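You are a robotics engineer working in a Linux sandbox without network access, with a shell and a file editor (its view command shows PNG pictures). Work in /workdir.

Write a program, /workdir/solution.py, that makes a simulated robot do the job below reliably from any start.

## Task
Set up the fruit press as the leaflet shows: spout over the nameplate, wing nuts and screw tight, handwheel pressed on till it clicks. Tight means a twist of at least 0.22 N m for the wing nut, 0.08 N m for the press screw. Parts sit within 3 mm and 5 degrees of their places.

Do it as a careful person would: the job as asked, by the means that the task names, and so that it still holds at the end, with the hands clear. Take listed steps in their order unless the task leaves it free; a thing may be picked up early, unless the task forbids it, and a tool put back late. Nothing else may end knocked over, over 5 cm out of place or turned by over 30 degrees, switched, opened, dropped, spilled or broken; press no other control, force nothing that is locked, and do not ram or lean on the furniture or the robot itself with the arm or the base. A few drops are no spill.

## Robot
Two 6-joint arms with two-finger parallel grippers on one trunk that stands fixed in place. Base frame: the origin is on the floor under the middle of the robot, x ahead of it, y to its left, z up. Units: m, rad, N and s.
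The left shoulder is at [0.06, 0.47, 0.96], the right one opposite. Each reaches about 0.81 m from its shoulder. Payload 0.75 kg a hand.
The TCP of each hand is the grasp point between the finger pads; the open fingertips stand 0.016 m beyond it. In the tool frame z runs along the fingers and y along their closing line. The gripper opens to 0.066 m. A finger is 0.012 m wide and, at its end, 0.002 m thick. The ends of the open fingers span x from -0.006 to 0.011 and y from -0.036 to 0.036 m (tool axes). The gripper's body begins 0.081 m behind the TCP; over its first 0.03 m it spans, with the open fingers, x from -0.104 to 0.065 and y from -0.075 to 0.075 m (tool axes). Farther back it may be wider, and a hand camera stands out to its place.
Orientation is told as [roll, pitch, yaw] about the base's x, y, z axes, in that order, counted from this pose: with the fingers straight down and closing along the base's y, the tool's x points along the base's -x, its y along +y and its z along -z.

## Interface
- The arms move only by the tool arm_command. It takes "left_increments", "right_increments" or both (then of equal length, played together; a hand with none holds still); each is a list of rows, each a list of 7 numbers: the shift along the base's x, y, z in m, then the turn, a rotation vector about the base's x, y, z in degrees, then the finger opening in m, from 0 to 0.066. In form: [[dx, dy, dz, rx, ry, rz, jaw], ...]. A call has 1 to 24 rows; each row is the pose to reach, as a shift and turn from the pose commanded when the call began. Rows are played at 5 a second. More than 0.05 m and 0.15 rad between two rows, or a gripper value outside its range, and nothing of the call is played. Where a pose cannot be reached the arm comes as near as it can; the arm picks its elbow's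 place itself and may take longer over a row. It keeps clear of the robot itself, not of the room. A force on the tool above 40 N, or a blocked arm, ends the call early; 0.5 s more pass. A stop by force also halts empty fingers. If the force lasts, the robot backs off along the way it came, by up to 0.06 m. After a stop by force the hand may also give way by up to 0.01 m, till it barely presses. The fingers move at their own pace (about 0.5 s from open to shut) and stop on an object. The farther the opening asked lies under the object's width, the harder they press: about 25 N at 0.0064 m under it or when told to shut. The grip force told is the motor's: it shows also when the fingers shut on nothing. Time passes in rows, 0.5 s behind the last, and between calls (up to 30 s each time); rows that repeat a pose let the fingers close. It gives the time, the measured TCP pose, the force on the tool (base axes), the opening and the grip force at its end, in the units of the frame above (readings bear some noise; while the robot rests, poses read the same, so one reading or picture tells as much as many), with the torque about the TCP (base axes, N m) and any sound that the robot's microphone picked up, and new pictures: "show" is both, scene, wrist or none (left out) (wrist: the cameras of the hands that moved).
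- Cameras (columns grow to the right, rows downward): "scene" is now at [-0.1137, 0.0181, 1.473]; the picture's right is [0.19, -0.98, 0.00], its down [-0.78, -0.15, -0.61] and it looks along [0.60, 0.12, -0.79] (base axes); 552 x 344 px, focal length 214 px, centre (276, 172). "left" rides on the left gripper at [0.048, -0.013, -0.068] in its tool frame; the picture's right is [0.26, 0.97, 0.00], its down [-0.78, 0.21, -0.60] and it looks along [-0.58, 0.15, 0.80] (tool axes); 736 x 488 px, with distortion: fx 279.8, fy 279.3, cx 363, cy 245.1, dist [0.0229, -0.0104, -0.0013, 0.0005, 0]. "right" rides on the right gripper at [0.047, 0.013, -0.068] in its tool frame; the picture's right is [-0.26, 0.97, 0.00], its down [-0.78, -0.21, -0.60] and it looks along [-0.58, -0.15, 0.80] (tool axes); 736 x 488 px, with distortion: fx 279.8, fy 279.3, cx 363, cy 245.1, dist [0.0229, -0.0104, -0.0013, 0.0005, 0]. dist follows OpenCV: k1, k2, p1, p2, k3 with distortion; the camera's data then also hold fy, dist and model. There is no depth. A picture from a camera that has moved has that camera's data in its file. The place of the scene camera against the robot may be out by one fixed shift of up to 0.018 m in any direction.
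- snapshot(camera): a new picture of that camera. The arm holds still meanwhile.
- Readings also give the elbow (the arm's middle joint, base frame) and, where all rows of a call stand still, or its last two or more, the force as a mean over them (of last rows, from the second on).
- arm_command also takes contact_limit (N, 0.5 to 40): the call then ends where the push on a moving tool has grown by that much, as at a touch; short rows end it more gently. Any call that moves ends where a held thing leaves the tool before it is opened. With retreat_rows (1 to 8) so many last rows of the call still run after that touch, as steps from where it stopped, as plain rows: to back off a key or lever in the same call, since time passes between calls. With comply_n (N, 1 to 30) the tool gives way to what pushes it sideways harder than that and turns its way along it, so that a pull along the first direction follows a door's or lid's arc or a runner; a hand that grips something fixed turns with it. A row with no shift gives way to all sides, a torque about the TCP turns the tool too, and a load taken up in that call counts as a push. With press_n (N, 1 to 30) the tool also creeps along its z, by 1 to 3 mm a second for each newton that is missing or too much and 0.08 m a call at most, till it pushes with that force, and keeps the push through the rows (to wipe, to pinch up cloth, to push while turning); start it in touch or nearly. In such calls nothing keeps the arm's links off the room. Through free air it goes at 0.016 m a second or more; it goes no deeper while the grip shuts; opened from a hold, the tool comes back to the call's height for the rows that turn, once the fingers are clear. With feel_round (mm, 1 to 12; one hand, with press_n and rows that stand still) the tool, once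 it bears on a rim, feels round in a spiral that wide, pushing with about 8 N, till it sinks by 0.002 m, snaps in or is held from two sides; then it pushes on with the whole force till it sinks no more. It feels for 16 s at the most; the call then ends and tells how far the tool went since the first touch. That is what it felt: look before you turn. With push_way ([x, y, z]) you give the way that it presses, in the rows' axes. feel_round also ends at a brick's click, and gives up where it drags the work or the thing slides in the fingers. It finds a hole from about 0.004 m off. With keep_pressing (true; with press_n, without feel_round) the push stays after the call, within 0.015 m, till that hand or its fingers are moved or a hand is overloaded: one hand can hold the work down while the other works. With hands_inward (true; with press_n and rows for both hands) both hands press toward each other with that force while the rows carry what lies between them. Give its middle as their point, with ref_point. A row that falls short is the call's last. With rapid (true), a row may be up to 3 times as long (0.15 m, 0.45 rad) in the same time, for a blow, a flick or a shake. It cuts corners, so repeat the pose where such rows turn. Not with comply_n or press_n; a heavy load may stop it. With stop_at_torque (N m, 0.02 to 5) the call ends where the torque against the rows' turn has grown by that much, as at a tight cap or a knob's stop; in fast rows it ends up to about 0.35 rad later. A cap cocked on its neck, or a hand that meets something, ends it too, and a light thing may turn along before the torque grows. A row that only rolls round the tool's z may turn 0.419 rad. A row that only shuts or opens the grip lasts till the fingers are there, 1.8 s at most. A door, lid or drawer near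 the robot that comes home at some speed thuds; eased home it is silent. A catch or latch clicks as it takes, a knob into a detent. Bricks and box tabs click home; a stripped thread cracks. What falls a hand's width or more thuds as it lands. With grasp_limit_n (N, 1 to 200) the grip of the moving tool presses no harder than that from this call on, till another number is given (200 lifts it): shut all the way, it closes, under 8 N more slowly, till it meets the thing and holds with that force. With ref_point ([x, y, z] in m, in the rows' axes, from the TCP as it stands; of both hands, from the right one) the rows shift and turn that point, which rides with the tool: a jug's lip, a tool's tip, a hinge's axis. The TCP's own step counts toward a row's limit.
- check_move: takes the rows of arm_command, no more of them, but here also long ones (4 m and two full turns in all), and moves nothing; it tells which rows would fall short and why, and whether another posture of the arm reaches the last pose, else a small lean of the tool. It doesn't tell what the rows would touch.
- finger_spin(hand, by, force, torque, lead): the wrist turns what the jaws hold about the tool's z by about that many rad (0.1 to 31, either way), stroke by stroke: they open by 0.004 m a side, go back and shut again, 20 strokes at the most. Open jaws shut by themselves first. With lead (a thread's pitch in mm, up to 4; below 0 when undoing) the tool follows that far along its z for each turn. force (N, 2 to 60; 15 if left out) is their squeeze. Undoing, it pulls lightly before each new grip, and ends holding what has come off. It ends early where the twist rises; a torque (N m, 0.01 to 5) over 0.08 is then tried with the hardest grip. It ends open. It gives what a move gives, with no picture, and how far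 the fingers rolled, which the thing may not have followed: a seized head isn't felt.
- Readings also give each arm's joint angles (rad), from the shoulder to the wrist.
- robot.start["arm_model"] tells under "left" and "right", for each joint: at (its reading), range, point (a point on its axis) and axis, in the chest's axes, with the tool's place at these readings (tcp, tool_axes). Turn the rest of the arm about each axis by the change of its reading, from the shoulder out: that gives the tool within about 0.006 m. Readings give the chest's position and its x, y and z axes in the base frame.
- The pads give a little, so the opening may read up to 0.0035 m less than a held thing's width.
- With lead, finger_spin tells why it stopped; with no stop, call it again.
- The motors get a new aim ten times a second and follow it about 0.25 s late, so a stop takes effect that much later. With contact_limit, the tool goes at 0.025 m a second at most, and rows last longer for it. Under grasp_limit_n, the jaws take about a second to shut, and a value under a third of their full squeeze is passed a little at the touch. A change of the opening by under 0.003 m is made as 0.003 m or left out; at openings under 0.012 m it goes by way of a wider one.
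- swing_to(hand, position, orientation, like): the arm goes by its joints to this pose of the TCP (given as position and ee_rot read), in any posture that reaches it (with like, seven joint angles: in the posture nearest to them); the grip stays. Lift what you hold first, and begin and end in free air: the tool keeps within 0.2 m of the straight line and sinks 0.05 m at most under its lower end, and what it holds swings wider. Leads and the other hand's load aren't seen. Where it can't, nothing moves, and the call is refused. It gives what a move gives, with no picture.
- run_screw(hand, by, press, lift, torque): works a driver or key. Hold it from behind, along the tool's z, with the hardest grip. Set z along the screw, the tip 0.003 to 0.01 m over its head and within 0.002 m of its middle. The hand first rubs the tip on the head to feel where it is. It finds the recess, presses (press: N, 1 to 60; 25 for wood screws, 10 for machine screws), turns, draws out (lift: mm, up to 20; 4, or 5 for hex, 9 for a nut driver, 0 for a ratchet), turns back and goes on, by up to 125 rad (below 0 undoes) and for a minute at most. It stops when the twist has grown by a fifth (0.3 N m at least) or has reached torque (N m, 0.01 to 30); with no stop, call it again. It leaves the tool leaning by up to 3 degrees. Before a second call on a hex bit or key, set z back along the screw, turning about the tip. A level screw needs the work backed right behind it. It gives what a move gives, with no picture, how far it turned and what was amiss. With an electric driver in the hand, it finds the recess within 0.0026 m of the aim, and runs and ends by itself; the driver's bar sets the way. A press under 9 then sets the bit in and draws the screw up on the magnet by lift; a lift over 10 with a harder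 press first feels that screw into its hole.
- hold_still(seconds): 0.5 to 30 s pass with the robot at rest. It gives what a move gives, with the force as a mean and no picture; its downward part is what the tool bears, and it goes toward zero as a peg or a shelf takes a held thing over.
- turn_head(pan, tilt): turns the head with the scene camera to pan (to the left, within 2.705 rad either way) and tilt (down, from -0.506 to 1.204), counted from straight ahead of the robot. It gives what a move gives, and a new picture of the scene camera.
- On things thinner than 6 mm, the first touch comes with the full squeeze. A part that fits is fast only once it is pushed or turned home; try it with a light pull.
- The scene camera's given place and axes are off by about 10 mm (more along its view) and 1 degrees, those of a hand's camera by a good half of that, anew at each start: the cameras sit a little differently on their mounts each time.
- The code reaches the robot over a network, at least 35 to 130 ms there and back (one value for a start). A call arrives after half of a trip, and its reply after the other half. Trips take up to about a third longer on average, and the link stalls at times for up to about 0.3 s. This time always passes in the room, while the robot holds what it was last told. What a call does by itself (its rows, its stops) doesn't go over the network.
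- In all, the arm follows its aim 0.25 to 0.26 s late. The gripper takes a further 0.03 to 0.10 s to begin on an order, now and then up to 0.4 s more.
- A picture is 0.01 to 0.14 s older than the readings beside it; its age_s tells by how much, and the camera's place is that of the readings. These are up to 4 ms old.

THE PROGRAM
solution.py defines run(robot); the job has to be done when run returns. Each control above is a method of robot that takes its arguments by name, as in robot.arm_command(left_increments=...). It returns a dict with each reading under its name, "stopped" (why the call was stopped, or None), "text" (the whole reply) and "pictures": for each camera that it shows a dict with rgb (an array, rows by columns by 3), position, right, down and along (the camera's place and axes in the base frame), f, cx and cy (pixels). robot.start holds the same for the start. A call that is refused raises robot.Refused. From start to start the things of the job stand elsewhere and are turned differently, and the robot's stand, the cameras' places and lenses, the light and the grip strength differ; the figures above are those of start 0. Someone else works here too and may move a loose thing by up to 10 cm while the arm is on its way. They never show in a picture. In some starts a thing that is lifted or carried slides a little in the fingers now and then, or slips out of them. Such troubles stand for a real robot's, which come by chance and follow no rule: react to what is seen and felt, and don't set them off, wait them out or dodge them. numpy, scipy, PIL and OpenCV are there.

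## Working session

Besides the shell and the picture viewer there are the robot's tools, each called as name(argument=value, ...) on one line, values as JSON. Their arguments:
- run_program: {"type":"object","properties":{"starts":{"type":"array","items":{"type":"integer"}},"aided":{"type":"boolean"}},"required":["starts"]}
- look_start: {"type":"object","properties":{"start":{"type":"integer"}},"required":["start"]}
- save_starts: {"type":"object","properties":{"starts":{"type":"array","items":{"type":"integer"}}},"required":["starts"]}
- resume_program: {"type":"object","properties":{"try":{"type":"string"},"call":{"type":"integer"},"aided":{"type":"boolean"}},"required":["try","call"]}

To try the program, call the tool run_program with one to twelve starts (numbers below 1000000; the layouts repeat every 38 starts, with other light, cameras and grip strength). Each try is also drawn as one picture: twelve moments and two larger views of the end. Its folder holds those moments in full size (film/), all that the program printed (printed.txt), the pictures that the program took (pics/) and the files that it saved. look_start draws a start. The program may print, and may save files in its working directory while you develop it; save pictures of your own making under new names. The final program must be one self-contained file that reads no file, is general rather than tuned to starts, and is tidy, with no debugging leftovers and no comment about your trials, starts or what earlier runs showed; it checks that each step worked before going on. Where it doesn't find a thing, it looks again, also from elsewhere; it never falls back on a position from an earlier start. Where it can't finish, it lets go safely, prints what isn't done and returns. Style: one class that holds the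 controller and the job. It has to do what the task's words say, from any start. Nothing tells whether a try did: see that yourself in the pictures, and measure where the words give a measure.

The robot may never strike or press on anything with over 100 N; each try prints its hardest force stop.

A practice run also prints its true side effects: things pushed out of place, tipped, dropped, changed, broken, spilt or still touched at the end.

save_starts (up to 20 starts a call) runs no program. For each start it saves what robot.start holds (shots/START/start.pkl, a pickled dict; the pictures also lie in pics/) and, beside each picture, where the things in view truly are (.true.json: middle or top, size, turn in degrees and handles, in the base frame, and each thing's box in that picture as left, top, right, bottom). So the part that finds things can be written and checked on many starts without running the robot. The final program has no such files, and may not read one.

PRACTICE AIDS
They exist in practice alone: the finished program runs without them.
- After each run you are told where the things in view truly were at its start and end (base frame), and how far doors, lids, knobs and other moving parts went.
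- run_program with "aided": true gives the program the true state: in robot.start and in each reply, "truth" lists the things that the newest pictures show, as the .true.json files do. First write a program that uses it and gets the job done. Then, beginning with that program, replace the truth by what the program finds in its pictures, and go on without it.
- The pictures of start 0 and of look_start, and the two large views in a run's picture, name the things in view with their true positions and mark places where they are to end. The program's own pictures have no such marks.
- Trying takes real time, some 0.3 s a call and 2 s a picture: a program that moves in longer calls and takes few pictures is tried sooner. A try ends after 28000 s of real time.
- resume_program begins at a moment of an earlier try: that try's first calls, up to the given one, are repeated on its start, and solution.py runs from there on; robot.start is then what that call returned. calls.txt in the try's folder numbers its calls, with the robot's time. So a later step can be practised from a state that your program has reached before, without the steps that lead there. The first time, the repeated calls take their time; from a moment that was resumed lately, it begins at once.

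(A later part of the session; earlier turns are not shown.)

```bash
cd /workdir; wc -l src/* dev/*.py; ls runs | tail -30
```

```text
   259 src/a_geom.py
    26 src/b_grip.py
   139 src/b_parts.py
   131 src/c_cam.py
    24 src/d_const.py
   371 src/e_ctl.py
   213 src/e_find.py
   216 src/f_skill.py
   157 src/f_tow.py
   273 src/g_job.py
  1809 dev/all.py
    82 dev/core.py
    17 dev/core0.py
    22 dev/cover.py
    11 dev/crop.py
     9 dev/ed.py
    86 dev/exp.py
    31 dev/exp_put.py
    48 dev/fitdims.py
    49 dev/harness.py
    24 dev/lag.py
    18 dev/lays.py
    93 dev/lib.py
    16 dev/mos.py
    59 dev/parts0.py
     3 dev/plans.py
    23 dev/plotlay.py
    41 dev/settle_test.py
    23 dev/shapes0.py
     8 dev/sum.py
    44 dev/sv.py
    15 dev/t1.py
    13 dev/t10.py
    18 dev/t11.py
    23 dev/t12.py
    42 dev/t13.py
    29 dev/t14.py
    19 dev/t15.py
    22 dev/t2.py
    30 dev/t3.py
    32 dev/t4.py
    10 dev/t5.py
    34 dev/t6.py
     7 dev/t7.py
    26 dev/t8.py
     9 dev/t9.py
    11 dev/tab.py
   152 dev/vis.py
  4817 total
034_start55
034_start57
034_start61
034_start63
034_start64
034_start66
034_start75
035_start114
035_start117
035_start124
035_start132
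036_start117
037_start114
037_start115
037_start116
037_start118
037_start124
037_start132
038_start152
038_start154
038_start156
038_start157
038_start158
038_start159
038_start160
038_start161
038_start162
038_start163
038_start164
038_start165
```

```bash
cd /workdir; cat src/a_geom.py src/b_grip.py src/b_parts.py
```

```text
"""Sets up the fruit press with two soft arms and their hand cameras.

Every part has a small geometric model.  Fitting a model to the edges in a picture gives the part's pose; a
Kalman filter turns those fits into the places of the parts and into a calibration of both arms.
"""
import functools
import heapq
import itertools
from types import SimpleNamespace as Record

import cv2
import numpy as np
from scipy.spatial import ConvexHull, cKDTree
from scipy.spatial.transform import Rotation

PI = np.pi
MM = 0.001
TABLE = 0.74
OPEN = 0.066
EYE = np.eye(4)
UP = np.array([0.0, 0.0, 1.0])


def need(condition, trouble):
    """Breaks off the present attempt unless the condition holds."""
    if not condition:
        raise RuntimeError(trouble)


# ---------------------------------------------------------------- poses


def unit(v):
    return np.asarray(v, float) / (np.linalg.norm(v) + 1e-12)


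def wrap(angle, period=2 * PI):
    return (angle + period / 2) % period - period / 2


def rot_x(a):
    c, s = np.cos(a), np.sin(a)
    return np.array([[1, 0, 0, 0], [0, c, -s, 0], [0, s, c, 0], [0, 0, 0, 1]])


def rot_y(a):
    c, s = np.cos(a), np.sin(a)
    return np.array([[c, 0, s, 0], [0, 1, 0, 0], [-s, 0, c, 0], [0, 0, 0, 1]])


def rot_z(a):
    c, s = np.cos(a), np.sin(a)
    return np.array([[c, -s, 0, 0], [s, c, 0, 0], [0, 0, 1, 0], [0, 0, 0, 1]])


def at(x=0.0, y=0.0, z=0.0, yaw=0.0):
    pose = rot_z(yaw)
    pose[:3, 3] = x, y, z
    return pose


def frame(axes, origin):
    pose = np.eye(4)
    pose[:3, :3], pose[:3, 3] = axes, origin
    return pose


def inverse(pose):
    return frame(pose[:3, :3].T, -pose[:3, :3].T @ pose[:3, 3])


def apply(pose, points):
    return np.asarray(points) @ pose[:3, :3].T + pose[:3, 3]


def step(six):
    """The pose of a shift and a rotation vector."""
    return frame(cv2.Rodrigues(np.array(six[3:], float))[0], six[:3])


def turn_of(axes):
    return Rotation.from_matrix(axes).as_rotvec()


def between(a, b):
    """The step, in the axes of a, that leads from a to b."""
    change = inverse(a) @ b
    return np.r_[change[:3, 3], turn_of(change[:3, :3])]


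def offset(a, b):
    """The shift and the turn, in base axes, that lead from a to b."""
    return np.r_[b[:3, 3] - a[:3, 3], turn_of(b[:3, :3] @ a[:3, :3].T)]


def moved(pose, six):
    """The pose after a shift and a turn about its own origin, both in base axes."""
    change = step(six)
    return frame(change[:3, :3] @ pose[:3, :3], pose[:3, 3] + change[:3, 3])


def raised(pose, height):
    return at(z=height) @ pose


def yaw_of(pose):
    return np.arctan2(pose[1, 0] - pose[0, 1], pose[0, 0] + pose[1, 1])


def tilt_of(pose):
    return np.arccos(np.clip(pose[2, 2], -1, 1))


def pointing(position, azimuth, lean=0.0, spin=0.0):
    """A tool pose with the fingers down, leaning toward the azimuth and spun about its own z."""
    return at(*position, azimuth) @ rot_y(PI - lean) @ rot_z(spin)


# ---------------------------------------------------------------- arms

HANDS = ("left", "right")
SHOULDER = {"left": np.array([0.06, 0.47, 0.96]), "right": np.array([0.06, -0.47, 0.96])}
MIRROR = {"left": np.array([-1, 1, 1, -1, 1, -1]), "right": np.ones(6)}
UPPER_ARM, ELBOW_BEND, FOREARM, HAND = np.hypot(0.06, 0.3), np.arctan2(0.06, 0.3), 0.3, 0.1997
LOWEST = np.array([-1.9, -1.7, 0.3, -2.0, 0.25, -2.85])
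HIGHEST = np.array([1.9, 1.15, 2.9, 2.0, 2.1, 2.85])


def forward(hand, q):
    wrist = at(*SHOULDER[hand], q[0]) @ rot_y(q[1]) @ at(0.06, 0, 0.3) @ rot_y(q[2]) @ at(z=FOREARM, yaw=q[3])
    return wrist @ rot_y(q[4]) @ at(z=HAND, yaw=q[5])


def backward(hand, pose):
    """The joint angles for a tool pose; beyond reach, those of the stretched arm."""
    wrist = pose[:3, 3] - HAND * pose[:3, 2] - SHOULDER[hand]
    elbow = np.arccos(np.clip((wrist @ wrist - UPPER_ARM**2 - FOREARM**2) / (2 * UPPER_ARM * FOREARM), -1, 1))
    upper = np.arctan2(np.hypot(*wrist[:2]), wrist[2])
    upper -= np.arctan2(FOREARM * np.sin(elbow), UPPER_ARM + FOREARM * np.cos(elbow))
    waist = np.arctan2(wrist[1], wrist[0])
    rest = (rot_z(waist) @ rot_y(upper + elbow)).T[:3, :3] @ pose[:3, :3]
    return np.array([waist, upper - ELBOW_BEND, elbow + ELBOW_BEND, np.arctan2(rest[1, 2], rest[0, 2]),
                     np.arccos(np.clip(rest[2, 2], -1, 1)), np.arctan2(rest[2, 1], -rest[2, 0])])


def leeway(q):
    """How far the joints are from their limits, the stretched elbow and the straight wrist (rad)."""
    return min((q - LOWEST).min(), (HIGHEST - q).min(), q[2] - ELBOW_BEND - 0.42)


# ---------------------------------------------------------------- shapes (given in mm)


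def line(a, b, count, pose=EYE):
    a, b = apply(pose, np.array([a, b]) * MM)
    share = (np.arange(count) + 1.0) / (count + 1)
    return [("edge", np.c_[a + share[:, None] * (b - a), np.tile(unit(b - a), (count, 1))])]


def ring(radius, z, count, pose=EYE, gap=0.0):
    """A round edge; the gap is the half angle left open toward -y."""
    angle = gap - PI / 2 + (np.arange(count) + 0.5) / count * (2 * PI - 2 * gap)
    c, s = np.cos(angle), np.sin(angle)
    points = apply(pose, np.c_[radius * c, radius * s, np.full(count, z)] * MM)
    return [("edge", np.c_[points, np.c_[-s, c, 0 * c] @ pose[:3, :3].T])]


def solid(corners, pose=EYE):
    return [("solid", apply(pose, np.array(corners) * MM))]


def box(x, y, z, pose=EYE):
    return solid(list(itertools.product(x, y, z)), pose)


def flank(r0, z0, r1, z1, count, pose=EYE):
    """The outline of a cone or cylinder, which depends on where it is seen from."""
    return [("flank", (r0 * MM, z0 * MM, r1 * MM, z1 * MM, count, pose))]


def lathe(profile, count, pose=EYE):
    """A convex turned body from (radius, z) pairs, with so many outline points on each stretch."""
    angle = np.arange(16) * PI / 8
    body = solid([(r * np.cos(a), r * np.sin(a), z) for r, z in profile for a in angle], pose)
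    return body + [item for a, b in zip(profile, profile[1:]) if count for item in flank(*a, *b, count, pose)]


def bulge(profile, count):
    """A rounded body whose outline wanders over its surface with the eye."""
    return lathe(profile, 0) + [("bulge", (np.array(profile) * MM, count))]


def tube(inner, outer, z0, z1, gap=0.0):
    bounds = np.linspace(gap - PI / 2, 1.5 * PI - gap, 17)
    return [("solid", np.array([(r * np.cos(a), r * np.sin(a), z) for r in (inner / 0.981, outer)
                                for a in pair for z in (z0, z1)]) * MM) for pair in zip(bounds, bounds[1:])]


def outline(corners, counts, pose=EYE):
    """Edges from corner to corner, round a face."""
    pairs = zip(corners, corners[1:] + corners[:1], itertools.cycle(counts))
    return [item for a, b, count in pairs if count for item in line(a, b, count, pose)]


def model(items):
    def of(kind):
        return [value for key, value in items if key == kind]

    faces, cloud = [], []
    for corners in of("solid"):
        hull = ConvexHull(corners)
        faces.append(hull.equations[np.unique(hull.equations.round(4), axis=0, return_index=True)[1]])
        for a, b in corners[np.unique(np.sort(hull.simplices[:, [0, 1, 1, 2, 2, 0]].reshape(-1, 2)), axis=0)]:
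            cloud.append(np.linspace(a, b, int(np.linalg.norm(b - a) / 0.004) + 2))
    cloud = np.vstack(cloud)
    cloud = cloud[np.unique((cloud / 0.004).round(), axis=0, return_index=True)[1]]
    return Record(edges=np.vstack(of("edge") + [np.zeros((0, 6))]), flanks=of("flank"), bulges=of("bulge"),
                  cloud=cloud, corners=np.vstack(of("solid")), faces=np.vstack(faces).astype(np.float32),
                  first=np.cumsum([0] + [len(f) for f in faces[:-1]]))


def distance(shape, points):
    """How far each point is outside the shape, at the least."""
    beyond = points.astype(np.float32) @ shape.faces[:, :3].T + shape.faces[:, 3]
    return np.maximum.reduceat(beyond, shape.first, 1).min(1)


def hidden(shape, points, eye, margin):
    """Which points the shape, grown by the margin, hides from the eye."""
    if not len(points):
        return np.zeros(0, bool)
    normals = shape.faces[:, :3].T
    beyond = points.astype(np.float32) @ normals + shape.faces[:, 3] - np.float32(margin)
    rate = (eye - points).astype(np.float32) @ normals
    reach = -beyond / np.where(np.abs(rate) < 1e-9, np.float32(1e-9), rate)
    enter = np.maximum.reduceat(np.where(rate < 0, reach, 0), shape.first, 1)
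    leave = np.minimum.reduceat(np.where(rate >= 0, reach, 1), shape.first, 1)
    return (np.maximum(enter, 0) < np.minimum(leave, 1)).any(1)


def contour(shape, eye):
    """Points and directions of all edges and outlines, for an eye given in the shape's frame."""
    pieces = [shape.edges]
    for r0, z0, r1, z1, count, pose in shape.flanks:
        seen = (eye - pose[:3, 3]) @ pose[:3, :3]
        cosine = (r0 + (r1 - r0) / (z1 - z0) * (seen[2] - z0)) / max(np.hypot(*seen[:2]), 1e-9)
        share = (np.arange(count)[:, None] + 1.0) / (count + 1) if abs(cosine) < 1 else np.full((count, 1), np.nan)
        for side in (1, -1):
            angle = np.arctan2(seen[1], seen[0]) + side * np.arccos(np.clip(cosine, -1, 1))
            a, b = apply(pose, [(r * np.cos(angle), r * np.sin(angle), z) for r, z in ((r0, z0), (r1, z1))])
            pieces.append(np.c_[a + share * (b - a), np.tile(unit(b - a), (count, 1))])
    for profile, count in shape.bulges:
        c, s = np.cos(np.arange(count) * 2 * PI / count), np.sin(np.arange(count) * 2 * PI / count)
        out = np.arctan2(profile[:, 0] - (eye[0] * c + eye[1] * s)[:, None], eye[2] - profile[:, 1])
        r, z = profile[out.argmax(1)].T
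        pieces.append(np.c_[r * c, r * s, z, -s, c, 0 * c])
    return np.vstack(pieces)


def finger_edges(jaw):
    """The three outline edges of each finger that the hand's camera sees."""
    items = solid(np.eye(4, 3) + 999)
    for side in (-1, 1):
        near, far = (8.8, side * (jaw / 2 + 0.1), 17.35), (-1.15, side * (jaw / 2 - 0.3), 16.55)
        items += line(near, far, 10) + line(near, (18.5, side * (jaw / 2 + 20.2), -30), 30)
        items += line(far, (-17.3, side * (jaw / 2 + 4), -30), 30)
    return model(items)


@functools.lru_cache(None)
def gripper(jaw, whole=True):
    """The fingers at an opening in mm; the whole gripper adds the camera, the body and the wrist."""
    items = []
    for side in (-1, 1):
        wedge = [(9, 0, 17.4), (9, 1, 17.4), (-1.5, -0.3, 16.8), (-1.5, 1, 16.8),
                 (22, 6.5, -60), (24.6, 33, -60), (-27.6, 6.5, -60), (-27.6, 33, -60)]
        knuckle = [(x, y, z) for y in (14, 43) for x, z in ((-12, -32), (17, -32), (24, -42), (24, -62), (-24, -62))]
        for corners in (wedge, knuckle):
            items += solid([(x, side * (jaw / 2 + y), z) for x, y, z in corners])
    if whole:
        items += box((-30, 30), (-jaw / 2 - 42, jaw / 2 + 42), (-81, -60)) + box((30, 66), (-32, 32), (-100, -60))
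        items += box((-104, 65), (-75, 75), (-150, -81)) + box((-35, 35), (-40, 40), (-235, -150))
    return model(items)


def base_shape():
    items = box((-128.7, 128.7), (-78.4, 78.4), (0, 28.4))
    for side in (-1, 1):
        items += flank(3.6, -126, 3.6, 126, 30, at(0, side * 0.0758, 0.026) @ rot_y(PI / 2))
        items += flank(3.6, -76, 3.6, 76, 20, at(side * 0.1261, 0, 0.026) @ rot_x(PI / 2))
        post = at(side * 0.1)
        items += lathe([(16.8, 29.6), (16.8, 34.4), (8.7, 39.6)], 0, post)
        items += ring(16.8, 29.6, 24, post) + ring(16.8, 34.4, 24, post)
        items += lathe([(8.7, 39.6), (8.7, 149.7)], 26, post) + ring(8.7, 149.7, 20, post)
        items += lathe([(3.85, 149.7), (3.85, 184)], 12, post) + ring(3.85, 149.7, 10, post) + ring(3.85, 184, 12, post)
        for y in (-0.0531, 0.0531):
            pin = at(side * 0.0531, y)
            items += lathe([(3.8, 29.6), (3.8, 37.4), (1.5, 41)], 2, pin) + ring(3.8, 29.6, 10, pin)
    return model(items)


def pan_shape():
    items = tube(64.7, 70, 0, 24, 0.208) + lathe([(65, 0), (65, 3.5)], 0) + flank(70, 0, 70, 24, 4)
    items += ring(70, 24, 80, gap=0.208) + ring(64.7, 24, 80, gap=0.208)
    items += box((-11.3, 11.3), (-99.5, -60), (0, 3.5)) + line((-11.3, -99.5, 3.5), (11.3, -99.5, 3.5), 8)
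    for s in (-1, 1):
        items += box((s * 11.3, s * 14.4), (-99.5, -68), (0, 15.8)) + line((s * 13.4, -63.3, 24), (s * 14.4, -68.5, 24), 3)
        items += outline([(s * x, y, 15.8) for x, y in ((11.3, -70), (11.3, -99.5), (14.4, -99.5), (14.4, -70))],
                         (10, 1, 10, 0))
        for y in (-0.03935, 0.03935):
            items += lathe([(2.5, 3.5), (2.5, 9.9), (1.4, 13)], 2, at(s * 0.03935, y))
    return model(items)


def basket_shape():
    return model(tube(44.1, 50.9, 0, 69.5) + flank(50.9, 5, 50.9, 69.5, 10)
                 + ring(44.1, 0, 30) + ring(44.1, 69.5, 71) + ring(50.7, 69.5, 71))


def bag_shape():
    return model(bulge([(37, 2), (39.1, 10), (39.7, 20), (38.7, 31), (33.3, 38.6)], 72)
                 + lathe([(6.8, 38.6), (6.8, 51)], 2) + lathe([(6.8, 51), (11.9, 59)], 0) + ring(11.9, 59, 29))


def plate_shape():
    return model(lathe([(41.9, 0), (41.9, 11.7)], 3) + ring(41.9, 11.7, 70) + lathe([(20.5, 11.7), (20.5, 35.5)], 6)
                 + ring(20.5, 35.5, 40) + lathe([(5, 35.5), (5, 39.5), (3, 45.8)], 2) + ring(3, 45.8, 8))


def block_shape():
    return model(lathe([(24.7, 0), (24.7, 23.6)], 8) + ring(24.7, 23.6, 50)
                 + lathe([(14, 23.6), (14, 26.1)], 0) + ring(14, 26.1, 40))


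def beam_shape():
    corners = [(-118.1, -15.9), (118.1, -15.9), (118.1, 15.9), (-118.1, 15.9)]
    items = box((-118.1, 118.1), (-15.9, 15.9), (0, 15.8))
    items += outline([(*c, 15.8) for c in corners], (44, 10)) + outline([(*c, 0) for c in corners], (16, 4))
    items += lathe([(14.25, 15.8), (14.25, 23.6)], 2) + ring(14.25, 23.6, 30) + ring(6.4, 23.6, 20)
    return model(items + ring(4.6, 15.8, 16, at(0.1)) + ring(4.6, 15.8, 16, at(-0.1)))


def nut_shape():
    items = lathe([(9.35, 0), (9.35, 10.6)], 4) + ring(9.35, 10.6, 24) + ring(4.2, 10.6, 16) + ring(9.35, 0, 16)
    wing = [(10.4, 1.5), (20.2, 13.3), (18.9, 17.9), (15.5, 19.7), (6.7, 10.6)]
    for s in (-1, 1):
        items += solid([(s * x, y, z) for x, z in wing for y in (-1.9, 1.9)])
        for y in (-1.9, 1.9):
            items += outline([(s * x, y, z) for x, z in wing], (5, 2, 2, 4, 0))
        for x, z in wing[1:3]:
            items += line((s * x, -1.9, z), (s * x, 1.9, z), 2)
    return model(items)


def screw_shape():
    hexagon = [(14.4 * np.sin(a), 14.4 * np.cos(a)) for a in np.arange(6) * PI / 3]
    items = lathe([(4.75, 0), (4.75, 18)], 8) + ring(4.4, 0, 10) + lathe([(5.65, 18), (5.65, 38.8)], 8)
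    items += lathe([(4.8, 52.7), (4.8, 62), (3.65, 64.6)], 0) + flank(4.8, 52.7, 4.8, 62, 6) + ring(3.65, 64.6, 10)
    items += solid([(*c, z) for c in hexagon for z in (38.8, 52.7)])
    for z in (38.8, 52.7):
        items += outline([(*c, z) for c in hexagon], (6,))
    return model(items + [item for c in hexagon for item in line((*c, 38.8), (*c, 52.7), 6)])


def wheel_shape():
    return model(tube(20.7, 27.9, 0, 14.8) + ring(27.9, 14.8, 50) + ring(20.7, 14.8, 40) + flank(27.9, 0, 27.9, 14.8, 5)
                 + lathe([(11.8, 0), (11.8, 18.4)], 2) + ring(11.8, 18.4, 24))


def holder_shape():
    corners = [(-24.9, -24.9), (24.9, -24.9), (24.9, 24.9), (-24.9, 24.9)]
    items = box((-25, 25), (-25, 25), (0, 50)) + outline([(*c, 50) for c in corners], (14,)) + ring(7.4, 50, 20)
    return model(items + [item for c in corners for item in line((*c, 0), (*c, 50), 10)])


def grasp(height, past, openings, side=0.0, turn=0.0, skew=0.0, drawback=0.0, rest=EYE):
    """A way to hold a part, at all leans of the tool.  The spot held lies at this height and so far to the side, and
    the tips go past it; there is an opening to take and one to let go.  With a skew the part turns into line as the
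    fingers shut.  A drawback keeps the grasp for want of a better one."""
    spot = apply(rest @ rot_z(turn), np.array([0, side, height]) * MM)
    return [Record(opening=openings[0] * MM, release=openings[1] * MM, drawback=drawback, lean=abs(lean),
                   **{key: inverse(rest) @ pointing(spot, turn + angle, lean) @ at(-0.001, 0, (past - 17) * MM)
                      for key, angle in (("pose", skew), ("hold", 0.0))})
            for lean in np.radians(np.arange(-48, 67, 6))]


def part(shape, tint, sure, period=0.0, seat=0.0, entry=0.0, grasps=(), proud=0.0, rough=1, rest=EYE):
    """The tint is brightness, redness and yellowness beside the table; a fit of the sure quality leaves no doubt.
    A part looks the same after a turn by its period (0: after any).  Its seat is its height on the press, its entry
    the way down to that, and it may stay so proud when let go.  Its rest is how it lies on a table at the origin."""
    flat = apply(rest, shape.corners)[:, :2]
    flat = flat[ConvexHull(flat).vertices]
    rim = np.vstack([np.linspace(a, b, int(np.linalg.norm(b - a) / 0.015) + 1, False)
                     for a, b in zip(flat, np.roll(flat, -1, 0))])
    return Record(shape=shape, tint=np.array(tint), sure=sure, period=period, seat=seat * MM, entry=entry * MM,
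                  grasps=grasps, proud=proud * MM, rough=rough, rest=rest, area=ConvexHull(flat).volume,
                  radius=np.linalg.norm(flat, axis=1).max(), height=apply(rest, shape.corners)[:, 2].max(),
                  footprint=apply(inverse(rest), np.c_[rim, np.zeros(len(rim))]))


LYING = at(z=0.0108) @ rot_y(np.radians(79)) @ at(z=-0.032)
NUT_GRASPS = grasp(6, 4.5, (36, 30)) + grasp(13, 8, (58, 52), turn=PI / 2, drawback=1.0)
NUT_GRASPS += [way for skew in (-0.45, 0.45) for way in grasp(6, 4.5, (46, 36), skew=skew, drawback=1.2)]
SCREW_GRASPS = [way for turn in (0, PI) for skew in (0, -0.6, 0.6)
                for way in grasp(45.8, 6, (46 + 25 * abs(skew), 40), 0, turn, skew, 2 * abs(skew), LYING)]
PAN_GRASPS = [way for turn in np.radians(np.arange(-150, 151, 15)) if abs(wrap(turn - PI / 4, PI / 2)) > 0.1
              for side, way_round in ((67.4, 0), (-67.4, PI)) for way in grasp(16, 8, (20, 14), side, turn + way_round)[::2]]
BEAM_GRASPS = grasp(9, 6, (50, 42)) + grasp(9, 6, (40, 40), drawback=0.3)
BEAM_GRASPS += [way for turn in np.radians([45, 70, 90, 110, 135]) for way in grasp(19, 2.5, (42, 38), 0, turn, drawback=0.9)[8:]]
BASKET_GRASPS = grasp(58, 12, (26, 18), 47.5) + grasp(58, 12, (26, 18), -47.5)
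PARTS = {
    "base": part(base_shape(), (0.1, 0.08, 0.06), 1.48, PI),
    "pan": part(pan_shape(), (0.3, 0, 0), 1.38, 2 * PI, 29.6, 13, PAN_GRASPS),
    "basket": part(basket_shape(), (-0.1, 0.05, 0.07), 1.22, 0, 33.1, 11, BASKET_GRASPS),
    "plate": part(plate_shape(), (0.2, 0.06, 0.09), 1.4, 0, 76.5, 30, grasp(25, 7, (58, 50))),
    "block": part(block_shape(), (-0.35, 0.14, 0.05), 1.6, 0, 112, 12, grasp(14, 8, (66, 60))),
    "beam": part(beam_shape(), (-0.3, 0.26, 0.03), 1.65, PI, 149.7, 37, BEAM_GRASPS),
    "holder": part(holder_shape(), (0.2, 0.04, 0.07), 1.6, PI / 2),
    "bag": part(bag_shape(), (0.4, 0.01, 0.05), 1.52, 0, 33.1, 70, grasp(51, 6, (42, 30)), 7, rough=3),
    "wheel": part(wheel_shape(), (-0.4, 0.26, 0.03), 1.6, 0, 194.3, 14, grasp(8, 6, (66, 66)), 2.5),
    "nut1": part(nut_shape(), (-0.45, 0.07, 0.13), 1.38, PI, 165.5, 21, NUT_GRASPS, 7.7),
    "nut2": part(nut_shape(), (-0.45, 0.07, 0.13), 1.38, PI, 165.5, 21, NUT_GRASPS, 7.7),
    "screw": part(screw_shape(), (-0.15, 0, 0), 1.0, 2 * PI, 141.6, 35, SCREW_GRASPS, 9.4, rest=LYING),
}
```

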